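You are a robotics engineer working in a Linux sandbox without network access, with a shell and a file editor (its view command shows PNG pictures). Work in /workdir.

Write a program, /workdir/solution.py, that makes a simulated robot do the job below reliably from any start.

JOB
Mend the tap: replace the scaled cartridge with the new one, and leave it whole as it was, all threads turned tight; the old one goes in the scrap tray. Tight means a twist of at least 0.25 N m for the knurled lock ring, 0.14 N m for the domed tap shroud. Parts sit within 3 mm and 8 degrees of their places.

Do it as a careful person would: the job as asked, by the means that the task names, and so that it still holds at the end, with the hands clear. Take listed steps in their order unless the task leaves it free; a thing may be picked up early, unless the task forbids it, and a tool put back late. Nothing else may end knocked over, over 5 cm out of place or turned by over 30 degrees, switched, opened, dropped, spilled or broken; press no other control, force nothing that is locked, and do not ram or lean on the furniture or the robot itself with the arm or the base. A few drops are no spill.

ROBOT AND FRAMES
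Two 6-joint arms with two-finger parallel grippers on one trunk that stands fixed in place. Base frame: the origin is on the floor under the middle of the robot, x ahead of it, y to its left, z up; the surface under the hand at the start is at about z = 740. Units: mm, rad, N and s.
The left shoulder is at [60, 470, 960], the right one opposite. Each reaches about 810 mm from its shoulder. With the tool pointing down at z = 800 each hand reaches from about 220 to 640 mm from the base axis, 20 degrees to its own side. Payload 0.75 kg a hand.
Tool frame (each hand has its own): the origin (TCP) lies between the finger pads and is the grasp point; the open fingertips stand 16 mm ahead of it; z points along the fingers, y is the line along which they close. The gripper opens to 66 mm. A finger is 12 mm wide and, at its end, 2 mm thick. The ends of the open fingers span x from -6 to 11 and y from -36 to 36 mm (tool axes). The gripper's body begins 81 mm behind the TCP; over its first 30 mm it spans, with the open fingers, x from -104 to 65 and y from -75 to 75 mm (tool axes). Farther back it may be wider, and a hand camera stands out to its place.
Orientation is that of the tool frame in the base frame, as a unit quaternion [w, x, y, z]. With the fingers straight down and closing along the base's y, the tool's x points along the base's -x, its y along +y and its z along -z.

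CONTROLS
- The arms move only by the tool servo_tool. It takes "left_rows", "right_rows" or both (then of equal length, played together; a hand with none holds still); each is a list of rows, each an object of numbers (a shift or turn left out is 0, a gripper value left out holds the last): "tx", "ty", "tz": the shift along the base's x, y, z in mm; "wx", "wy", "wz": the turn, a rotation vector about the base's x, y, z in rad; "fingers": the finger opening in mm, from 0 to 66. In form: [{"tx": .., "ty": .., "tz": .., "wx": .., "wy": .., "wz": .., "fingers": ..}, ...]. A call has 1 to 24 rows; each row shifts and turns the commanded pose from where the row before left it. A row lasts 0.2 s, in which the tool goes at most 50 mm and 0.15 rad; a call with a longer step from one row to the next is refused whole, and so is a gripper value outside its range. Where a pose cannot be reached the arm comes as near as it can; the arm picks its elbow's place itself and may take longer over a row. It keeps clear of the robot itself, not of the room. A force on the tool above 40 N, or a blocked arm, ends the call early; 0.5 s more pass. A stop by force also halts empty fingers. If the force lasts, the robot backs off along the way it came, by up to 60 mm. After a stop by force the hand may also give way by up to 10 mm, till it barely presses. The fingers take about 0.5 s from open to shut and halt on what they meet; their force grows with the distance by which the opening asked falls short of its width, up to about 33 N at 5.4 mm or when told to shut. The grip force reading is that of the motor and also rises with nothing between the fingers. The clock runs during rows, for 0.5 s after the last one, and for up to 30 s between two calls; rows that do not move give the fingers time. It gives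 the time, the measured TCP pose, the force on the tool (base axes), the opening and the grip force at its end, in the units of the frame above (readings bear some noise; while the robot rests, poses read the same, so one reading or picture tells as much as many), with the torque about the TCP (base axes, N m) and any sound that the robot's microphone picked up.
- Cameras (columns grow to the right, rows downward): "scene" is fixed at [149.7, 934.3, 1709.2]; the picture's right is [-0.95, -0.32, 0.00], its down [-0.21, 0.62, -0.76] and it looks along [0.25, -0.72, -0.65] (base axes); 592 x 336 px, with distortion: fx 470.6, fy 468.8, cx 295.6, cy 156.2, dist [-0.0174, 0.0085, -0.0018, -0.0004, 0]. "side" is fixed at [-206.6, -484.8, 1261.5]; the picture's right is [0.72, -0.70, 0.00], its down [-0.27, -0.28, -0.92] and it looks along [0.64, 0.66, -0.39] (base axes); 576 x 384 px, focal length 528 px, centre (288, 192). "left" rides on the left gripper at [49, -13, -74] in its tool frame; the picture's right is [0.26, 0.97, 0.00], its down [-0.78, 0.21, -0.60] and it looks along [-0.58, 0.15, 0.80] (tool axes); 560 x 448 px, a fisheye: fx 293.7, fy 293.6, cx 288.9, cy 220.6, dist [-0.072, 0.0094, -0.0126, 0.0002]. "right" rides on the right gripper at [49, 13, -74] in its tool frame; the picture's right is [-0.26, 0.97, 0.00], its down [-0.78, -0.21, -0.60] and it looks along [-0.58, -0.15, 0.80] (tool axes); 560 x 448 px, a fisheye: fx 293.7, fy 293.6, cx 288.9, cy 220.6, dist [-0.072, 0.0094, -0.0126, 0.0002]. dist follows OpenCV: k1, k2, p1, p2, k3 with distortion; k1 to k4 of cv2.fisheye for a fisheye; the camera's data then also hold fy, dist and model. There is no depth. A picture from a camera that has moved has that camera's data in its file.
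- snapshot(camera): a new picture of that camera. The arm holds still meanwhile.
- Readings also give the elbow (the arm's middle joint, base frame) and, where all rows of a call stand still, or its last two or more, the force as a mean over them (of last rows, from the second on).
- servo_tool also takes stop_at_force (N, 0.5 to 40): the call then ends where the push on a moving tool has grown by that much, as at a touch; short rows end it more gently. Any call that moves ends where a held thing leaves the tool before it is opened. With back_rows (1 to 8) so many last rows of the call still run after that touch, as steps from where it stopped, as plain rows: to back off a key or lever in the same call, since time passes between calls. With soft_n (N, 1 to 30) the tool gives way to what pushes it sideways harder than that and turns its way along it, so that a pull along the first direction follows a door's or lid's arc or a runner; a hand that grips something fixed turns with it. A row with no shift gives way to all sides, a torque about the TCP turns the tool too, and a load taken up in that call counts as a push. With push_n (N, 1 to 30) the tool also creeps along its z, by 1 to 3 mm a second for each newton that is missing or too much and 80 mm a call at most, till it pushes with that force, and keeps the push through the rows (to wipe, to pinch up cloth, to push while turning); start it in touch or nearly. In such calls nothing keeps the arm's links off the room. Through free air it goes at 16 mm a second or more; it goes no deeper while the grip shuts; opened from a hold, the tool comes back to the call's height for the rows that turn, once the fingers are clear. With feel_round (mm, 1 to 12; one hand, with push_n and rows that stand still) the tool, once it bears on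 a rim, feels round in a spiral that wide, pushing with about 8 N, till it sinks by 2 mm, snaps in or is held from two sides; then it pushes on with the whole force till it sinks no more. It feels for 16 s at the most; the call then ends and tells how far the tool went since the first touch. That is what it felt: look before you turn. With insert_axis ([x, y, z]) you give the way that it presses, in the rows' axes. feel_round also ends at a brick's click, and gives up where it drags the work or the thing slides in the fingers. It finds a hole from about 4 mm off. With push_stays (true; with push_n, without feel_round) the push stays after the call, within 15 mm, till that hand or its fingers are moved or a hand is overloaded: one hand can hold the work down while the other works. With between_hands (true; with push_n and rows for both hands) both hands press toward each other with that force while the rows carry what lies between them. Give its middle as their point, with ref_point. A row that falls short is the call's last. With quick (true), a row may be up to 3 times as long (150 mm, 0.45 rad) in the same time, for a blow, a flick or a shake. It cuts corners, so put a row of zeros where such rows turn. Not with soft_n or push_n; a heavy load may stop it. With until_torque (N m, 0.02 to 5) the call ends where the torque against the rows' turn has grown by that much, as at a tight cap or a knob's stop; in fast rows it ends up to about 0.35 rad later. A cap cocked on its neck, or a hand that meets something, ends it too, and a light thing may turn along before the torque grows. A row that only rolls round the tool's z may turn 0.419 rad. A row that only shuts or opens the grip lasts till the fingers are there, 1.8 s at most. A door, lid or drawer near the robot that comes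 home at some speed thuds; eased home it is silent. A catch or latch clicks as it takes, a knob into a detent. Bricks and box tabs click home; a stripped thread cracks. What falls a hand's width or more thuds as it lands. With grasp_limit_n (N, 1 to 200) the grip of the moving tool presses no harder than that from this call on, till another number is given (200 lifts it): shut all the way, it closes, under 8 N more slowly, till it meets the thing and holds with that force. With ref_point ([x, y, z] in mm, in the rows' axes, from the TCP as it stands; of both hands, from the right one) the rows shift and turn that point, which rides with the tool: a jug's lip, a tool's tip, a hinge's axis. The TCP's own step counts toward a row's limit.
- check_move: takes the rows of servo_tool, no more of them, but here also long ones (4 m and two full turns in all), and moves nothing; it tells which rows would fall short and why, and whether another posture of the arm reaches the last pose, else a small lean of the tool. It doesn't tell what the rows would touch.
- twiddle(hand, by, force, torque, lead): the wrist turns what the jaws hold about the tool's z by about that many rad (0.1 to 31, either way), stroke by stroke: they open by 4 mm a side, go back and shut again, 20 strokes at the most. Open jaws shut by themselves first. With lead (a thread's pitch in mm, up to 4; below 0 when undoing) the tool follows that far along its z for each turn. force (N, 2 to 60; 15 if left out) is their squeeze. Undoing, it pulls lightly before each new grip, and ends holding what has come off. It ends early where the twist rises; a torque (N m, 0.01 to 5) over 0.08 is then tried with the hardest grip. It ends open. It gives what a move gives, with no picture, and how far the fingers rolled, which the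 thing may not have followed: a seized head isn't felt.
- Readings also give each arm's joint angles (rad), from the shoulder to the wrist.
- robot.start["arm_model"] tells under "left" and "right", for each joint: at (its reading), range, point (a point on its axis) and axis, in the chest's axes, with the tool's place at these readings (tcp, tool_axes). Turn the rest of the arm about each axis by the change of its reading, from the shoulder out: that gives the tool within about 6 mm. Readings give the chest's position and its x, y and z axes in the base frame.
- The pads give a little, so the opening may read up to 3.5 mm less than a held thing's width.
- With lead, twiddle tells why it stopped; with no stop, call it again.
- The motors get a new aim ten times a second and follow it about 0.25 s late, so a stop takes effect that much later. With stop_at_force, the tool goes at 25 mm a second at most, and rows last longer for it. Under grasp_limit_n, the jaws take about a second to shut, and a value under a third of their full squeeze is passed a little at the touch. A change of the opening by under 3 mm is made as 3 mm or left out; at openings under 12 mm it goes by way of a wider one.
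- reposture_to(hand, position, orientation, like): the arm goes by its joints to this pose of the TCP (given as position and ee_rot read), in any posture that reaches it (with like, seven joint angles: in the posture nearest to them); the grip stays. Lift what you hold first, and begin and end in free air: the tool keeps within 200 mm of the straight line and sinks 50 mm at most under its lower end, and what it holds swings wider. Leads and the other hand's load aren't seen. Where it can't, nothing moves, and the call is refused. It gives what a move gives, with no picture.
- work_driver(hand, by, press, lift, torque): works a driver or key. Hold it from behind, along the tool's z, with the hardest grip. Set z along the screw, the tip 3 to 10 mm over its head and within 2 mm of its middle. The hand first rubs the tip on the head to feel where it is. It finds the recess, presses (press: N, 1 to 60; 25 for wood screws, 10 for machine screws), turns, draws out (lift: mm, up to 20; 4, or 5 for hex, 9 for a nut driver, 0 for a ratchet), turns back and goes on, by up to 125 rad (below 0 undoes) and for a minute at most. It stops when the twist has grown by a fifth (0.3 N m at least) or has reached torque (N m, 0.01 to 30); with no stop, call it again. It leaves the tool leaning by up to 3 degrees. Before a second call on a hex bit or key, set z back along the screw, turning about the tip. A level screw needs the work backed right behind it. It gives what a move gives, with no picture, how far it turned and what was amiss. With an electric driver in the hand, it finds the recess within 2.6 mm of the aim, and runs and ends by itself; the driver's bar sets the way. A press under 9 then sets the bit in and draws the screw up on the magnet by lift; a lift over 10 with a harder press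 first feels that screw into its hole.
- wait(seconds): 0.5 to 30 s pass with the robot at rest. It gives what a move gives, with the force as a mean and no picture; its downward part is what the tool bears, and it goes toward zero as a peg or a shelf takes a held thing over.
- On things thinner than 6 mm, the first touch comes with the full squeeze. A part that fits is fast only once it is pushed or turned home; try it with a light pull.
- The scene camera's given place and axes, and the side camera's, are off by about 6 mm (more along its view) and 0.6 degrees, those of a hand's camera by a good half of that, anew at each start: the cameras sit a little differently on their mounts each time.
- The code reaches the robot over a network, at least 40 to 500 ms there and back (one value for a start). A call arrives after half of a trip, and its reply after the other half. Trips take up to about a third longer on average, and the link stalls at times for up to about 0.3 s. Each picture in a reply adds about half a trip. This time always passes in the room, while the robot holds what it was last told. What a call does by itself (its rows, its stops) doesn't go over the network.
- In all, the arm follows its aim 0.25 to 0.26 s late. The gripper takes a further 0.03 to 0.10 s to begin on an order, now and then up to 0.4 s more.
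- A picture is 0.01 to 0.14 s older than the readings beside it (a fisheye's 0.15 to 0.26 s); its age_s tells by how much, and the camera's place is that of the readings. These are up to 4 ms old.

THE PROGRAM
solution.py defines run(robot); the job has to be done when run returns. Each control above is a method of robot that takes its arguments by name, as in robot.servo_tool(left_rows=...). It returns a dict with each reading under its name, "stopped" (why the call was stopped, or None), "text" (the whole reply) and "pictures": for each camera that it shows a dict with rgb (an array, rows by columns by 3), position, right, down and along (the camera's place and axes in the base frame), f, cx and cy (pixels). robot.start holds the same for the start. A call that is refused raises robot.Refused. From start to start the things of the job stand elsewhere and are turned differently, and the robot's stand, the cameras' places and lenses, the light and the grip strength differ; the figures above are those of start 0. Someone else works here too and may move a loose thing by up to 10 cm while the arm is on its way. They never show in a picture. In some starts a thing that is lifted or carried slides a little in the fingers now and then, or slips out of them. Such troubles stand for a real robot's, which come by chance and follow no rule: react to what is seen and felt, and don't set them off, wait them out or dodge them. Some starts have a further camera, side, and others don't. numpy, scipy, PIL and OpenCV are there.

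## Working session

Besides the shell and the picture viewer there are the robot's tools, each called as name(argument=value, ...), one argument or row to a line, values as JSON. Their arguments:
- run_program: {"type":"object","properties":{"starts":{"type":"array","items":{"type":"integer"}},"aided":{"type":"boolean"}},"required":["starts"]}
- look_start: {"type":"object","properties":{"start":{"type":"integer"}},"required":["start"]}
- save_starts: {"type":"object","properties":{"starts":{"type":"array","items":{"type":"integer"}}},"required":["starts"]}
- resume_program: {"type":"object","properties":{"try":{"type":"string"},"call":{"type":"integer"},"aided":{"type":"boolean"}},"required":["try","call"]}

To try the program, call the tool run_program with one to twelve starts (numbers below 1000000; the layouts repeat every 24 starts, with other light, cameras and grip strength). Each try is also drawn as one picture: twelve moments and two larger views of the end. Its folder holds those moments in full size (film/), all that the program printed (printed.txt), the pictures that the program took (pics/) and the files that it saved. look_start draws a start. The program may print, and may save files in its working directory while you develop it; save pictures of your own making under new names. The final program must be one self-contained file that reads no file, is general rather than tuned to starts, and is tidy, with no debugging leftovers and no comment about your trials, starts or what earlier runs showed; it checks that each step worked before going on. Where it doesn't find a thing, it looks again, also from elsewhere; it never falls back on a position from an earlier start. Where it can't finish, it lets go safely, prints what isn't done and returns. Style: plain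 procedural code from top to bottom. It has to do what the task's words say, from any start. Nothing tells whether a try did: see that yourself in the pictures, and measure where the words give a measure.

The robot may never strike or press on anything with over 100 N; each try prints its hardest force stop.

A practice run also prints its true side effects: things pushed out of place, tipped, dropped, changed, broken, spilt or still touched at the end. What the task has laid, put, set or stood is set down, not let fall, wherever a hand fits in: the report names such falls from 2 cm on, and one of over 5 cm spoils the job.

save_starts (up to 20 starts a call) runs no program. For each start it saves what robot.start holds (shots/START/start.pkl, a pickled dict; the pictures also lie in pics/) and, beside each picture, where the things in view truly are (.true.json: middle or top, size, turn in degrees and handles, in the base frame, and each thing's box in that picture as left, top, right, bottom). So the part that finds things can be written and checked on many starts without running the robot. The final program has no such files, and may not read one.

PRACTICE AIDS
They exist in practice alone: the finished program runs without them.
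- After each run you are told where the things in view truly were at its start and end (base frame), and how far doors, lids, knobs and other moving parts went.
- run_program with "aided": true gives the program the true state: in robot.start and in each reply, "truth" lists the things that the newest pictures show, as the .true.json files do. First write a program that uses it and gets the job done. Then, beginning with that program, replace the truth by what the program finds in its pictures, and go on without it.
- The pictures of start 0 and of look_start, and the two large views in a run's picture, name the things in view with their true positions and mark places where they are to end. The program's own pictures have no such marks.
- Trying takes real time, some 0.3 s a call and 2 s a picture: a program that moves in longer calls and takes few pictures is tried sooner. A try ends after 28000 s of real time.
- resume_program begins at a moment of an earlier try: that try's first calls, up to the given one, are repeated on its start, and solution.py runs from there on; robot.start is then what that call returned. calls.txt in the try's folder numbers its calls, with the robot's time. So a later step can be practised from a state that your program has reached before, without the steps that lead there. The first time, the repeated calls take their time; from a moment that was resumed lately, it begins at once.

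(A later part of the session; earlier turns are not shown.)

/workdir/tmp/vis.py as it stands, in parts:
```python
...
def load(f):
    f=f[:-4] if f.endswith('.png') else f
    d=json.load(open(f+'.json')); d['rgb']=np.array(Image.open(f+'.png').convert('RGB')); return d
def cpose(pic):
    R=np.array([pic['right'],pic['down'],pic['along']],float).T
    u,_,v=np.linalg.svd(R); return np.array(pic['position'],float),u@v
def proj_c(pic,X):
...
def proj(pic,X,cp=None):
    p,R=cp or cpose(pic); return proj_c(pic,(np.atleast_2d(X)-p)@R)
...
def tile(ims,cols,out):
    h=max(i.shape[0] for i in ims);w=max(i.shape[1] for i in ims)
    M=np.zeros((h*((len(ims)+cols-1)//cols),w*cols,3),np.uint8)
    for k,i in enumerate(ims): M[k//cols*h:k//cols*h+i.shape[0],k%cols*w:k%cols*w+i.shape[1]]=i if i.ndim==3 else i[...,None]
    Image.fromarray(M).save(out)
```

```bash
cd /workdir; ls runs/005_start2; cat > tmp/kin.py <<'E'
import numpy as np
from scipy.spatial.transform import Rotation as Rot
def rot(ax,a): return Rot.from_rotvec(np.array(ax,float)*a).as_matrix()
def qmat(q): return Rot.from_quat([q[1],q[2],q[3],q[0]]).as_matrix()
SH={'left':np.array([60,470,960.]),'right':np.array([60,-470,960.])}
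def fk(q,h='left'):
    s=-1 if h=='left' else 1
    R=rot([0,0,s],q[0])@rot([0,1,0],q[1]); p=SH[h]+R@[59.55,0,300]
    R=R@rot([0,1,0],q[2]-np.pi/2); p=p+R@[300,0,0]
    R=R@rot([s,0,0],q[3])@rot([0,1,0],q[4])@rot([s,0,0],q[5]); p=p+R@[199.8,0,0]
    return p,R@np.array([[0,0,1],[0,1,0],[-1,0,0]])
def ik(p,R,q0,h='left'):
    from scipy.optimize import least_squares
    def f(q):
        a,B=fk(q,h); return np.r_[a-p,200*Rot.from_matrix(B@R.T).as_rotvec()]
    return least_squares(f,q0).x
def J(r,h='left'): return np.delete(np.array(r[h+'_joint angles']),2)
E
cd tmp; python3 -c "
import pickle
from kin import *
np.set_printoptions(suppress=True,precision=1,linewidth=200)
L=pickle.load(open('../runs/005_start2/log.pkl','rb'))
for h in ('left','right'):
  r=L[0][2];p,R=fk(J(r,h),h);print(p-r[h+'_position'],np.degrees(Rot.from_matrix(R@qmat(r[h+'_ee_rot']).T).as_rotvec()))
r=L[0][2];pc=np.array(r['left_position']);Rc=qmat(r['left_ee_rot'])
n=0
for nm,k,r in L[1:]:
    if nm=='snapshot' or 'right_rows' in k: continue
    for w in k.get('left_rows',[]):
        pc=pc+[w.get(a,0) for a in('tx','ty','tz')]; Rc=Rot.from_rotvec([w.get(a,0) for a in('wx','wy','wz')]).as_matrix()@Rc
    n+=1
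    if n<3 or (n<243 and n%4==2) or n>=243:
        q=J(r);qc=ik(pc,Rc,q)
        print(n,r['time'],pc,np.array(r['left_position'])-pc,'dq',(q-qc)*1000,'F',r['left_ft_force'])
"
```

```text
calls.txt
film
film.png
log.pkl
pics
printed.txt
solution.py
[ 0.  -0.2 -0.4] [ 0.   0.1 -0.1]
[-0.4  0.4  0.2] [0.1 0.  0.1]
1 3.1 [470.3 134.5 999.8] [-4.1 -0.  -2.5] dq [ 0.1 -4.1 14.6 11.9  3.9  8.5] F [-13.2, 10.7, -5.6]
2 3.9 [474.1 135.  962.5] [-3.3 -2.5 -2.9] dq [-0.2 10.5 -6.5 19.6 12.3  7.3] F [5.4, -4.7, 3.4]
6 6.9 [478.1 135.  962.5] [-5.   0.4 -2.9] dq [-2.4 -5.2 19.2 19.5  3.2  1.1] F [-13.4, 9.0, -3.3]
10 10.1 [482.1 135.  962.5] [-5.8  0.2 -3.3] dq [-0.7 -5.5 22.2 19.5  1.5  4. ] F [-13.7, 9.2, -3.3]
14 13.1 [486.1 135.  962.5] [-5.1  1.2 -2.3] dq [-3.1 -8.4 24.7 19.4  0.1  1.7] F [-13.2, 9.0, -3.7]
18 16.3 [482.1 135.  962.5] [-1.3  1.5 -5.1] dq [-7.7  6.5  4.2 19.5  6.5 -3. ] F [8.7, -6.4, 3.1]
22 19.4 [478.1 135.  962.5] [  0.9   3.  -10.9] dq [-12.4  22.8  -1.8  19.5   9.2  -7.9] F [13.8, -9.2, 1.6]
26 22.5 [474.1 135.  962.5] [  0.1   2.3 -13.1] dq [-10.2  24.5   0.5  19.6   7.3  -8.7] F [15.6, -11.8, 0.7]
30 25.6 [470.1 135.  962.5] [  1.5   3.6 -11.9] dq [-14.   23.6  -4.2  19.7   7.7 -11.7] F [14.9, -10.7, 1.3]
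34 28.6 [466.1 135.  962.5] [  1.3   3.2 -12. ] dq [-12.8  24.3  -1.9  17.7   8.7 -11.6] F [14.7, -12.7, 1.0]
38 31.7 [462.1 135.  962.5] [  1.5   3.  -11.4] dq [-12.7  24.5  -7.6  17.8  12.2 -11.7] F [14.2, -10.7, 0.9]
42 34.8 [466.1 135.  962.5] [-3.   3.2 -9.1] dq [-7.8  9.3 16.1 17.7  4.7 -6.6] F [-5.1, 4.3, -4.1]
46 37.8 [470.1 135.  962.5] [-4.1  0.9 -1.8] dq [-3.  -4.4 11.8 17.7  5.7 -1.7] F [-9.3, 7.2, -1.3]
50 40.9 [474.1 135.  962.5] [-4.9  0.7 -1.9] dq [-2.2 -6.5 17.5 17.6  3.3  1.3] F [-12.9, 9.5, -3.3]
54 44.0 [474.1 139.  962.5] [-2.2 -1.4 -3.7] dq [-3.3  8.8 -4.3 17.5  7.8  0. ] F [5.8, -5.5, 3.1]
58 47.0 [474.1 143.  962.5] [ -2.5  -1.1 -10.5] dq [-2.4 18.8  0.7 17.4  5.8  0.9] F [11.7, -10.7, 1.4]
62 50.1 [474.1 147.  962.5] [ -2.7  -1.  -12.4] dq [-1.4 22.5  1.4 17.4  6.6  1.8] F [14.2, -11.5, 0.8]
66 53.2 [474.1 143.  962.5] [-2.6  3.2 -9.3] dq [-9.4 10.8 12.7 17.4  5.8 -4.1] F [-4.9, 3.7, -3.5]
70 56.2 [474.1 139.  962.5] [-1.5  4.5 -4.5] dq [-11.3  -1.2  18.7  17.5   3.8 -10. ] F [-9.0, 9.2, -3.3]
74 59.3 [474.1 135.  962.5] [-1.1  4.7 -2.6] dq [-12.2  -5.5  15.5  17.6   3.3  -8.7] F [-12.4, 9.8, -3.7]
78 62.4 [474.1 131.  962.5] [-1.6  4.7 -2.3] dq [-11.   -6.3  17.1  17.7   4.4  -9.5] F [-13.0, 11.1, -3.1]
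82 65.5 [474.1 127.  962.5] [-1.5  5.3 -2.4] dq [-13.8  -8.5  21.6  17.8   2.  -10.1] F [-11.7, 11.0, -2.4]
86 68.5 [474.1 123.  962.5] [-1.3  5.2 -2.4] dq [-12.5  -8.2  23.1  17.8   0.1  -9.7] F [-10.9, 9.8, -3.0]
90 71.6 [474.1 127.  962.5] [-0.9  0.8 -2.9] dq [-6.8  5.5 -1.4 17.8  6.  -4.1] F [4.6, -4.7, 3.9]
94 74.7 [474.1 131.  962.5] [-2.5 -1.1 -9.2] dq [-2.  18.7 -1.9 17.7  7.4  1.5] F [11.1, -9.7, 1.8]
98 77.7 [474.1 135.  962.5] [ -2.2  -0.7 -13. ] dq [-3.2 24.5 -1.5 17.6  7.3  0.3] F [14.6, -11.7, 1.9]
102 80.8 [474.1 135.  966.5] [ -3.3   0.7 -14.9] dq [-3.2 20.3 14.1 17.6  1.8  0.4] F [9.1, -7.6, -0.4]
106 83.9 [474.1 135.  970.5] [ -4.    1.2 -15.1] dq [-3.2 19.9 15.2 17.6  4.1  0.5] F [-0.7, 0.2, -4.6]
110 86.9 [474.1 135.  974.5] [ -3.5   1.1 -12.9] dq [-3.2 18.1 10.9 17.6  7.2  0.7] F [-3.1, 2.9, -4.9]
114 90.0 [474.1 135.  970.5] [-1.7 -0.  -8.5] dq [-5.2 18.9 -3.8 17.6 11.1  0.5] F [7.6, -7.2, 1.6]
118 93.0 [474.1 135.  966.5] [-1.4 -0.1 -6.9] dq [-5.2 17.3 -6.9 17.6 12.8  0.4] F [10.2, -9.6, 2.6]
122 96.1 [474.1 135.  962.5] [-1.6 -0.1 -7.5] dq [-5.2 15.5 -3.5 17.6 10.3 -1.7] F [10.4, -9.1, 2.8]
126 99.2 [474.1 135.  958.5] [-1.6  0.7 -7.8] dq [-5.2 15.4 -0.7 17.6  7.5 -1.9] F [7.5, -5.8, 2.5]
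130 102.3 [474.1 135.  954.5] [-1.9  0.9 -7. ] dq [-5.2 13.  -1.4 17.6 10.6 -2. ] F [2.1, -2.0, 0.8]
134 105.3 [474.1 135.  950.5] [-1.3  0.7 -6.9] dq [-5.2 12.4  0.3 17.6  5.5 -2.2] F [8.3, -7.3, 2.6]
138 108.4 [474.1 135.  954.5] [ -2.9   2.  -10.3] dq [-5.2 13.  10.6 17.6  5.6 -2. ] F [-5.3, 4.4, -5.3]
142 111.7 [474.1 135.  958.5] [ -2.7   2.  -11. ] dq [-5.2 13.4 13.3 17.6  2.5 -1.9] F [-3.4, 2.5, -3.4]
146 114.7 [474.1 135.  962.5] [ -3.1   2.2 -11.4] dq [-5.2 13.5 15.5 17.6  3.3 -1.7] F [-5.2, 2.8, -3.7]
150 117.8 [474.1 135.  962.5] [-0.7  4.  -1.8] dq [-11.4  -7.1  16.7  18.3  -1.9 -10. ] F [-12.6, 10.0, -3.4]
154 120.9 [474.1 135.  962.5] [-0.4  4.2 -2.3] dq [-13.6  -7.9  18.5  21.8  -3.9 -14.7] F [-8.5, 7.9, -1.8]
158 124.2 [474.1 135.  962.5] [ -1.8   0.4 -10.5] dq [-4.4 13.9  9.7 16.3 -1.9 -7. ] F [9.8, -8.2, 0.6]
162 127.2 [474.1 135.  962.5] [ -1.9  -0.7 -13.4] dq [-2.2 24.5  0.5 12.6  3.3 -1.7] F [14.1, -11.9, 1.3]
166 130.6 [474.1 135.  962.5] [ -1.9  -0.4 -12.4] dq [-2.8 26.  -5.3 15.5 10.6  0.9] F [13.5, -12.1, 2.4]
170 133.6 [474.1 135.  962.5] [ -2.7  -0.1 -12.5] dq [-2.2 15.6 14.2 11.9 -3.9 -4.1] F [13.7, -11.6, 2.0]
174 136.7 [474.1 135.  962.5] [-2.1  4.1 -4.1] dq [-11.8  -3.   17.7  22.5   3.6 -17.1] F [-8.5, 7.0, -2.5]
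178 139.9 [474.1 135.  962.5] [-1.   4.6 -2.8] dq [-14.2  -6.5  20.5  20.6  -1.7 -13.7] F [-12.0, 10.5, -2.9]
182 143.0 [474.1 135.  962.5] [-2.5  2.5 -2.5] dq [-4.6 -5.9 17.5 13.5  0.7 -6.4] F [-8.4, 7.5, -1.5]
186 146.1 [474.1 135.  962.5] [-3.9  0.9 -2.6] dq [-2.2 -8.8 24.1 15.6 -5.1 -0.5] F [-13.5, 10.2, -3.1]
190 149.2 [474.1 135.  962.5] [-0.1  2.3 -9.6] dq [-9.6 18.1  1.5 20.5  7.7 -8.4] F [12.7, -9.4, 2.0]
194 152.3 [474.1 135.  962.5] [  1.    2.7 -12.4] dq [-12.2  22.5   1.5  19.6   1.3 -10.7] F [14.5, -11.0, 1.7]
198 155.5 [474.1 135.  962.5] [  1.    2.6 -12.9] dq [-12.9  23.4  -1.3  21.2   4.7 -15.5] F [14.3, -10.5, 1.9]
202 158.5 [474.1 135.  962.5] [  0.4   2.6 -12.1] dq [-11.7  26.1  -5.2  19.2  11.1 -18.7] F [14.6, -10.1, 1.1]
206 161.7 [474.1 135.  962.5] [-2.5  2.2 -5.7] dq [-3.9  3.4 14.7  8.2  1.7 -8.5] F [-4.2, 3.2, -2.1]
210 164.8 [474.1 135.  962.5] [-3.9  1.4 -2.1] dq [-3.2 -8.5 22.5 17.6 -3.7 -5.7] F [-14.0, 9.0, -3.5]
214 168.1 [474.1 135.  962.5] [-2.8  0.9 -2.7] dq [ -3.3   1.1   6.1  16.    7.7 -19.9] F [-10.4, 8.7, -2.7]
218 171.1 [474.1 135.  962.5] [-2.1  0.7 -2.6] dq [ -3.5   0.8   6.7  16.5   4.  -14.1] F [-2.6, 2.5, 0.0]
222 174.5 [474.1 135.  962.5] [-1.9  0.2 -4.5] dq [-5.3  1.1 13.1 16.  -4.3 -5.9] F [6.7, -4.5, 3.0]
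226 177.5 [474.1 135.  962.5] [-2.4  0.3 -4.6] dq [-5.2  1.5 12.5 19.6 -1.7 -1.7] F [0.5, -1.2, 0.5]
230 180.8 [474.1 135.  962.5] [-2.1  0.9 -4.6] dq [-5.   1.8  9.9 17.1  0.9  4.4] F [3.4, -3.3, 1.1]
234 184.0 [474.1 135.  962.5] [-2.8  0.2 -4.7] dq [-4.8  2.1  9.3 19.7  1.4 -0.4] F [1.7, -2.3, 1.7]
238 187.2 [474.1 135.  962.5] [-2.9  1.6 -2.8] dq [ -5.    3.8   2.9  17.1  12.9 -20.6] F [-9.6, 6.9, -2.0]
242 190.3 [474.1 135.  962.5] [-1.6  0.6 -3. ] dq [ -5.2   3.5   5.5  17.6   3.3 -19.7] F [4.8, -3.3, 2.8]
243 191.2 [474.1 135.  962.5] [-1.6  0.7 -3.1] dq [ -5.2   3.5   5.5  17.6   3.3 -19.7] F [4.2, -3.3, 1.3]
244 191.9 [474.1 135.  962.5] [-1.6  0.7 -3.2] dq [ -5.2   3.5   5.5  17.6   3.3 -19.7] F [4.6, -3.4, 2.1]
245 192.7 [474.1 135.  962.5] [-1.6  0.8 -3.2] dq [ -5.2   3.5   5.5  17.6   3.3 -19.7] F [4.2, -4.6, 1.6]
246 196.3 [474.1 135.  962.5] [-1.7  0.9 -3.5] dq [ -5.2   3.5   7.5  17.6   3.3 -19.7] F [2.2, -2.2, 2.4]
247 197.2 [ 471.6  134.2 1023.2] [-0.9  3.3 -2.3] dq [-10.3  -4.3  15.1  21.    2.4 -13.7] F [-12.9, 11.3, -5.9]
248 198.0 [ 471.6  134.2 1023.2] [-0.9  3.4 -1.1] dq [-10.3  -1.3   6.1  21.    9.4 -13.7] F [-13.9, 11.8, -5.8]
249 199.0 [ 400.9  131.6 1001.1] [-1.1 -3.4 -7.3] dq [  0.5  25.2 -17.4  16.1  14.3  -8.4] F [9.6, -9.4, 1.7]
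250 199.8 [ 400.9  131.6 1001.1] [-1.8 -2.4 -8.3] dq [ 0.5 22.2 -6.4 16.1  9.3 -8.4] F [9.9, -10.3, 2.5]
251 201.2 [351.8 202.4 908.3] [-4.3 -1.  -2.6] dq [ 4.5  6.2  0.4 11.3 11.4 -4.7] F [6.6, -8.0, -1.0]
252 202.0 [351.8 202.4 908.3] [-5.2 -0.2 -3.1] dq [ 4.5  2.2  7.4 11.3  7.4 -5.7] F [7.0, -7.4, -0.4]
253 203.3 [335.2 250.2 823.1] [-2.6  0.6  6.8] dq [ -5.3 -23.3   6.7  22.4  13.2 -24.6] F [0.5, -1.4, 2.5]
254 204.0 [335.2 250.2 823.1] [-3.   0.9  5.9] dq [ -5.3 -23.3  10.7  22.4   8.2 -24.6] F [0.8, -1.7, 3.6]
255 205.1 [403.  259.1 814.1] [-8.7  3.   1.4] dq [ -4.9 -20.2  30.   27.8  -1.8 -17.9] F [-6.7, 3.4, 0.9]
256 205.8 [403.  259.1 814.1] [-7.7  2.4  1.6] dq [ -4.9 -18.2  27.   27.8   0.2 -20.9] F [-7.1, 3.9, 1.0]
257 207.3 [407.7 257.6 948.4] [-5.   1.1 -8.1] dq [ -6.   12.8  11.4  20.    7.3 -11.6] F [-0.3, 0.1, -4.6]
258 208.1 [407.7 257.6 948.4] [-5.1  1.3 -7.7] dq [ -6.   12.8   9.4  20.   10.3 -11.6] F [0.0, -1.6, -5.5]
259 209.9 [335.1  38.7 957.7] [-3.7  6.  -1.6] dq [ -4.4 -17.8  34.5  14.9  -4.  -16.4] F [-6.4, 11.0, -2.2]
260 210.7 [335.1  38.7 957.7] [-3.3  5.4 -1.2] dq [ -4.4 -14.8  28.5  14.9  -2.  -15.4] F [-7.2, 11.8, -2.8]
261 212.2 [333.3  34.6 821.2] [0.7 4.1 4.2] dq [ -8.4 -20.3  23.1   5.6  -7.9 -12.4] F [1.1, -1.8, 3.4]
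262 212.9 [333.3  34.6 821.2] [0.6 4.  3.6] dq [ -6.4 -20.3  23.1   5.6  -9.9 -12.4] F [1.8, -0.5, 2.7]
263 215.2 [329.4  36.  816.4] [0.6 4.5 0.7] dq [ -3.3 -17.4  29.6  -4.7 -19.4  -9.9] F [2.4, -2.7, 1.8]
264 215.9 [329.4  36.  816.4] [0.5 4.5 0.6] dq [ -3.3 -17.4  31.6  -4.7 -19.4  -7.9] F [1.9, -2.6, 2.4]
265 219.6 [329.5  35.5 819.4] [-3.8  6.7 -1.7] dq [-7.  -6.6 19.  18.5 11.4 -5.7] F [-5.2, 10.4, 1.4]
266 220.3 [329.5  35.5 819.4] [-3.7  6.6 -1.7] dq [-7.  -6.6 19.  18.5 11.4 -7.7] F [-5.9, 9.6, 0.7]
267 222.6 [403.7  53.4 961.7] [ -4.9   4.4 -16.5] dq [ -6.3  10.8  28.5  23.9  -6.4 -27.6] F [-0.1, -0.2, -4.6]
268 223.3 [403.7  53.4 961.7] [ -4.5   4.5 -16.1] dq [ -6.3  10.8  28.5  19.9  -6.4 -25.6] F [0.7, -0.6, -3.4]
```

```bash
cd /workdir/tmp; cat >> kin.py <<'E'
def jac(q,h='left'):
    p,R=fk(q,h); Jm=np.zeros((6,6))
    for i in range(6):
        d=np.zeros(6);d[i]=1e-5; a,B=fk(q+d,h); Jm[:3,i]=(a-p)/1e-5; Jm[3:,i]=Rot.from_matrix(B@R.T).as_rotvec()/1e-5
    return Jm
def tau(r,h='left'):
    Jm=jac(J(r,h),h); return Jm[:3].T@r[h+'_ft_force']/1000+Jm[3:].T@r[h+'_moment']
E
cat > plot.py <<'E'
import numpy as np,cv2
def plot(series,w=520,h=300,title='',line=True):
    im=np.full((h,w,3),255,np.uint8); cols=[(200,0,0),(0,140,0),(0,0,220),(200,120,0),(150,0,150),(0,150,150)]
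    X=np.concatenate([np.asarray(s[0],float) for s in series]);Y=np.concatenate([np.asarray(s[1],float) for s in series])
    x0,x1,y0,y1=X.min(),X.max()+1e-9,Y.min(),Y.max()+1e-9
    f=lambda x,y:(int(45+(x-x0)/(x1-x0)*(w-55)),int(h-20-(y-y0)/(y1-y0)*(h-40)))
    for t in np.linspace(0,1,5):
        y=y0+t*(y1-y0);x=x0+t*(x1-x0)
        cv2.line(im,f(x0,y),f(x1,y),(225,225,225));cv2.putText(im,'%.3g'%y,(0,f(x0,y)[1]+4),0,0.35,(0,0,0))
        cv2.line(im,f(x,y0),f(x,y1),(225,225,225));cv2.putText(im,'%.4g'%x,(f(x,y0)[0]-15,h-5),0,0.35,(0,0,0))
    for k,(x,y) in enumerate(series):
        P=[f(a,b) for a,b in zip(x,y)]
        for i,p in enumerate(P):
            cv2.circle(im,p,1,cols[k%6],-1)
            if line and i: cv2.line(im,P[i-1],p,cols[k%6])
    cv2.putText(im,title,(50,12),0,0.45,(0,0,0)); return im
E
python3 -c "
import pickle
from kin import *
from plot import plot
from vis import tile
np.set_printoptions(suppress=True,precision=2,linewidth=200)
L=pickle.load(open('../runs/005_start2/log.pkl','rb'))
r=L[0][2];pc=np.array(r['left_position']);Rc=np.diag([-1.,1,-1])
T=[];D=[];Q=[];C=[]
for nm,k,r in L[1:]:
    if nm=='snapshot' or 'right_rows' in k: continue
    for w in k.get('left_rows',[]):
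        pc=pc+[w.get(a,0) for a in('tx','ty','tz')]; Rc=Rot.from_rotvec([w.get(a,0) for a in('wx','wy','wz')]).as_matrix()@Rc
    q=J(r);qc=ik(pc,Rc,q);T.append(tau(r));D.append((qc-q)*1000);Q.append(q*1000);C.append(qc*1000)
T,D,Q,C=map(np.array,(T,D,Q,C))
ims=[plot([(D[:246,j],T[:246,j]),(D[246:,j],T[246:,j])],title='j%d tau vs cmd-q'%j,line=False) for j in range(6)]
ims+=[plot([(C[2:246,j],Q[2:246,j])],title='j%d q vs cmd'%j) for j in range(6)]
tile(ims,3,'a.png')
for j in range(6):
    a=np.polyfit(D[:246,j],T[:246,j],1);print(j,a*[1000,1],np.std(T[:246,j]-np.polyval(a,D[:246,j])))
"
```

```text
0 [-47.29   0.04] 0.2778055492687365
1 [61.36  1.56] 1.0984624280480948
2 [-288.05    3.57] 1.8134564529255766
3 [1.68 0.03] 0.14543341274903235
4 [253.51   6.25] 2.2006440572885704
5 [-13.27   0.05] 0.05340979229990575
```

View /workdir/tmp/a.png

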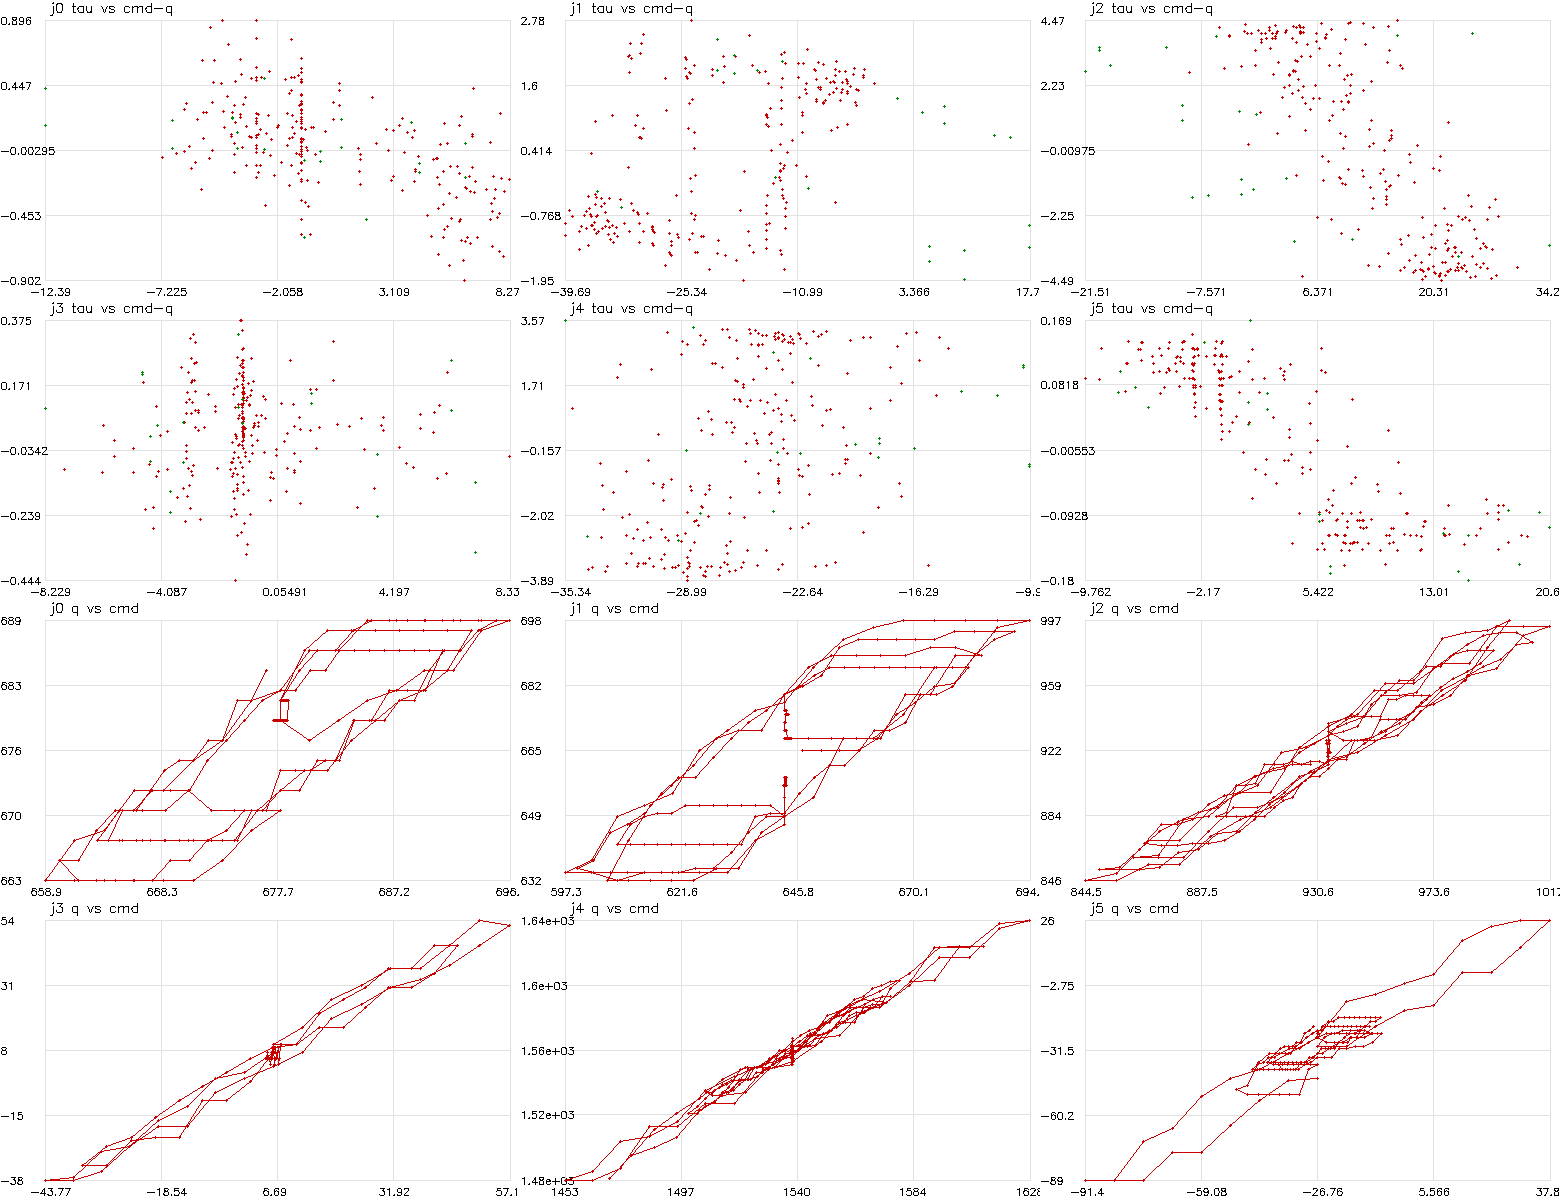

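```bash
cd /workdir/tmp; cat > ba1.py <<'E'
import pickle,sys
from vis import *; from kin import *
np.set_printoptions(suppress=True,precision=2,linewidth=200)
def blob(pic,uv,kind,rad=14):
    rgb=pic['rgb'].astype(float); u,v=np.round(uv).astype(int)
    if not(rad<=u<560-rad and rad<=v<448-rad): return None
    w=rgb[v-rad:v+rad+1,u-rad:u+rad+1]; r,g,b=w[...,0],w[...,1],w[...,2]
    s={'s':b,'r':r-(g+b)/2,'b':b-(r+g)/2}[kind]
    sm=cv2.GaussianBlur(s,(0,0),1.5)
    if kind=='s':
        brown=((r-b)>25).astype(np.uint8); n,lab,st,ce=cv2.connectedComponentsWithStats(1-brown)
        c=[i for i in range(1,n) if 12<st[i,4]<200 and st[i,0]>1 and st[i,1]>1 and st[i,0]+st[i,2]<2*rad and st[i,1]+st[i,3]<2*rad]
        if not c: return None
        m=cv2.dilate((lab==c[0]).astype(np.uint8),np.ones((3,3)))>0
        ring=(cv2.dilate(m.astype(np.uint8),np.ones((3,3)))>0)&~m
        W=np.clip(s-np.median(s[ring]),0,None)*m
    else:
        if sm.max()<40: return None
        W=np.clip(s-0.3*sm.max(),0,0.5*sm.max()); 
    Y,X=np.mgrid[:2*rad+1,:2*rad+1]
    return np.array([(W*X).sum()/W.sum()+u-rad,(W*Y).sum()/W.sum()+v-rad])
def model(m):
    a,b,zs,dx,dy,zd=m
    return np.array([[470+a,135+b,zs],[470+a,135-b,zs],[470-a,135+b,zs],[470-a,135-b,zs],[470+dx,135+dy,zd],[470+dx,135-dy,zd]])
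KIND='ssssrb'
def cp_of(pic,x):
    p,R=cpose(pic); return p+x[:3],Rot.from_rotvec(x[3:]/1000).as_matrix()@R
if __name__=='__main__':
    L=pickle.load(open('../runs/005_start2/log.pkl','rb'))
    pics=[(r['pictures']['left'],r) for n,k,r in L if n=='snapshot'][:26]
    pics+=[(load('../runs/004_start2/pics/%03d_left'%n),None) for n in (18,20,22,25,27)]
    m0=np.array([41,51,765.5,-9,4.5,914])
    obs=[]
    for pic,r in pics:
        x=np.zeros(6); M=model(m0)
        for it,rad in enumerate((24,16,12)):
            uv=proj(pic,M,cp_of(pic,x)); o={i:blob(pic,uv[i],KIND[i],rad) for i in range(6)}; o={i:v for i,v in o.items() if v is not None}
            if o: x=least_squares(lambda x:np.r_[(proj(pic,M[list(o)],cp_of(pic,x))-np.array(list(o.values()))).ravel(),x*[.1,.1,.1,.02,.02,.02]],x,loss='soft_l1').x
        obs.append((o,x))
    def res(z):
        M=model([z[0],z[1],765.5,z[2],z[3],914]); out=[]
        for k,((pic,r),(o,_)) in enumerate(zip(pics,obs)):
            x=z[4+6*k:10+6*k]; out+=list((proj(pic,M[list(o)],cp_of(pic,x))-np.array(list(o.values()))).ravel())+list(x*.001)
        return np.array(out)
    s=least_squares(res,np.r_[41,51,-9,4.5,np.concatenate([x for _,x in obs])],loss='soft_l1',f_scale=0.3); z=s.x
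    print(z[:4],np.std(s.fun))
    for k,((pic,r),(o,_)) in enumerate(zip(pics,obs)):
        x=z[4+6*k:10+6*k]; p,R=cpose(pic); q,Q=cp_of(pic,x)
        t=np.array([-49,13,74.]); tc=np.array([[0.26,0.97,0],[-0.78,0.21,-0.6],[-0.58,0.15,0.8]])@t
        print(k,len(o),'dcam',x[:3],'rot deg',np.degrees(x[3:]/1000),'dtcp',q+Q@tc-p-R@tc, r and r['left_ft_force'])
E
python3 ba1.py
```

```text
[42.8  52.92 -9.28  4.07] 0.028399268285003904Traceback (most recent call last):
  File "/workdir/tmp/ba1.py", line 50, in <module>
    print(k,len(o),'dcam',x[:3],'rot deg',np.degrees(x[3:]/1000),'dtcp',q+Q@tc-p-R@tc, r and r['left_ft_force'])
                                                                                             ~^^^^^^^^^^^^^^^^^
KeyError: 'left_ft_force'
```

```bash
cd /workdir/tmp; sed -i "s/, r and r\['left_ft_force'\])/)/" ba1.py; python3 ba1.py; python3 -c "
import pickle
L=pickle.load(open('../runs/005_start2/log.pkl','rb'))
r=[r for n,k,r in L if n=='snapshot'][0]; print({k:v for k,v in r.items() if k!='pictures'})"
```

```text
[42.8  52.92 -9.28  4.07] 0.028399268285003904
0 4 dcam [-7.52  2.22  7.05] rot deg [-1.63  0.55  3.05] dtcp [-7.05  2.54  7.24]
1 4 dcam [-7.85  2.49  7.62] rot deg [-1.66  0.39  3.25] dtcp [-7.13  2.86  7.94]
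2 4 dcam [-7.8   1.74  7.48] rot deg [-1.64  0.48  3.06] dtcp [-7.28  1.99  7.72]
3 4 dcam [-8.09  2.03  7.05] rot deg [-1.68  0.5   3.11] dtcp [-7.54  2.34  7.3 ]
4 3 dcam [-8.72  0.53  6.56] rot deg [-1.39  0.16  3.96] dtcp [-7.49  1.83  6.94]
5 4 dcam [-7.71  2.55  7.03] rot deg [-1.69  0.53  3.06] dtcp [-7.22  2.81  7.26]
6 4 dcam [-8.09  2.37  7.48] rot deg [-1.71  0.53  3.1 ] dtcp [-7.57  2.63  7.72]
7 4 dcam [-8.09  1.9   7.21] rot deg [-1.67  0.46  3.02] dtcp [-7.56  2.09  7.48]
8 4 dcam [-7.63  2.45  6.83] rot deg [-1.71  0.5   2.92] dtcp [-7.2   2.47  7.08]
9 4 dcam [-7.67  1.91  6.86] rot deg [-1.61  0.57  3.09] dtcp [-7.24  2.25  7.03]
10 4 dcam [-7.74  1.87  7.27] rot deg [-1.67  0.54  3.17] dtcp [-7.24  2.23  7.47]
11 4 dcam [-8.3   2.46  6.79] rot deg [-1.68  0.44  3.17] dtcp [-7.69  2.75  7.07]
12 4 dcam [-8.15  2.49  7.78] rot deg [-1.74  0.3   2.99] dtcp [-7.59  2.6   8.09]
13 4 dcam [-8.    2.11  6.91] rot deg [-1.62  0.52  3.11] dtcp [-7.53  2.44  7.1 ]
14 3 dcam [-8.4   1.22  6.73] rot deg [-1.4   0.45  3.67] dtcp [-7.33  2.35  7.01]
15 3 dcam [-6.83  2.53  6.56] rot deg [-1.7   0.77  2.7 ] dtcp [-6.76  2.48  6.62]
16 4 dcam [-8.18  2.06  7.78] rot deg [-1.47  0.38  2.87] dtcp [-7.57  2.16  8.08]
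17 4 dcam [-7.33  1.9   7.41] rot deg [-1.67  0.58  3.01] dtcp [-6.93  2.08  7.6 ]
18 3 dcam [-7.38  1.86  6.07] rot deg [-1.74  0.68  3.06] dtcp [-7.08  2.29  6.15]
19 4 dcam [-8.35  2.01  7.39] rot deg [-1.69  0.42  3.08] dtcp [-7.69  2.31  7.71]
20 4 dcam [-8.08  2.04  7.37] rot deg [-1.75  0.47  3.01] dtcp [-7.64  2.24  7.59]
21 4 dcam [-8.23  2.05  7.27] rot deg [-1.69  0.51  3.23] dtcp [-7.63  2.45  7.52]
22 4 dcam [-7.98  2.54  7.31] rot deg [-1.69  0.48  3.09] dtcp [-7.24  2.74  7.68]
23 4 dcam [-7.92  2.4   6.91] rot deg [-1.72  0.51  3.04] dtcp [-7.36  2.6   7.19]
24 4 dcam [-7.37  2.84  7.31] rot deg [-1.62  0.57  2.71] dtcp [-7.1   2.92  7.45]
25 5 dcam [-9.8   1.5   8.46] rot deg [-1.7   0.54  3.07] dtcp [-9.39  1.75  8.64]
26 5 dcam [-8.37 -1.54 11.47] rot deg [-1.67  0.54  3.17] dtcp [-9.83 -1.06 10.62]
27 5 dcam [-7.62 -3.8  10.58] rot deg [-1.73  0.55  3.42] dtcp [-9.03 -3.1   9.76]
28 3 dcam [-6.65  3.71  6.9 ] rot deg [-1.95  0.53  2.86] dtcp [-5.65  2.99  7.72]
29 4 dcam [-2.01 -6.56  8.89] rot deg [-1.84  0.41  2.38] dtcp [-4.62 -8.34  7.18]
30 4 dcam [ 4.25 -3.77  8.05] rot deg [-1.95  0.34  2.41] dtcp [ 2.16 -7.66  6.9 ]
{'stopped': None, 'text': 'taken', 'taken': ''}
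```

```bash
cd /workdir/tmp; cat > tex.py <<'E'
from vis import *
X0,Y0,NX,NY=180,-350,640,900
GX,GY=np.meshgrid(np.arange(NX)+X0,np.arange(NY)+Y0,indexing='ij')
def teal(rgb):
    f=cv2.GaussianBlur(rgb.astype(np.float32),(0,0),1.0)+1; r,g,b=f[...,0],f[...,1],f[...,2]
    m=((g-r)/g>0.12)&((b-r)/b>0.10)&(b<1.35*g)&(g>35)
    m=m.astype(np.uint8)
    n,lab,st,_=cv2.connectedComponentsWithStats(1-m)
    m[(st[:,4]<60)[lab]]=1
    return cv2.erode(m,np.ones((5,5)))
def sheet(pic,cp):
    P=np.c_[GX[::4,::4].ravel()+1.5,GY[::4,::4].ravel()+1.5,np.full(GX.size//16,740.)]
    C=(P-cp[0])@cp[1]; d=np.linalg.norm(C,axis=1)
    uv=proj_c(pic,C).reshape(NX//4,NY//4,2).astype(np.float32)
    ok=((C[:,2]/d>0.5)&(d*d/(cp[0][2]-740)<700)).reshape(NX//4,NY//4).astype(np.float32)
    uv=cv2.resize(uv,(NY,NX)); ok=cv2.resize(ok,(NY,NX))>0.9
    g=np.log(pic['rgb'].astype(np.float32)@np.float32([.5,.3,.2])+5)
    g=cv2.remap(g,uv[...,0],uv[...,1],cv2.INTER_LINEAR); m=(cv2.remap(teal(pic['rgb']),uv[...,0],uv[...,1],cv2.INTER_NEAREST)>0)&ok
    m=m.astype(np.float32)
    bl=lambda s:cv2.GaussianBlur(g*m,(0,0),s)/(cv2.GaussianBlur(m,(0,0),s)+1e-4)
    return (bl(1.2)-bl(5))*m,m
if __name__=='__main__':
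    import pickle
    L=pickle.load(open('../runs/005_start2/log.pkl','rb'))
    pics=[r['pictures']['left'] for n,k,r in L if n=='snapshot']
    ims=[]
    for k in (0,25,27,31):
        t,m=sheet(pics[k],cpose(pics[k])); ims.append(np.clip(128+t*2500,0,255)[::-1,::-1].astype(np.uint8))
    tile(ims,2,'a.png')
E
python3 tex.py
```

```text
(no output)
```

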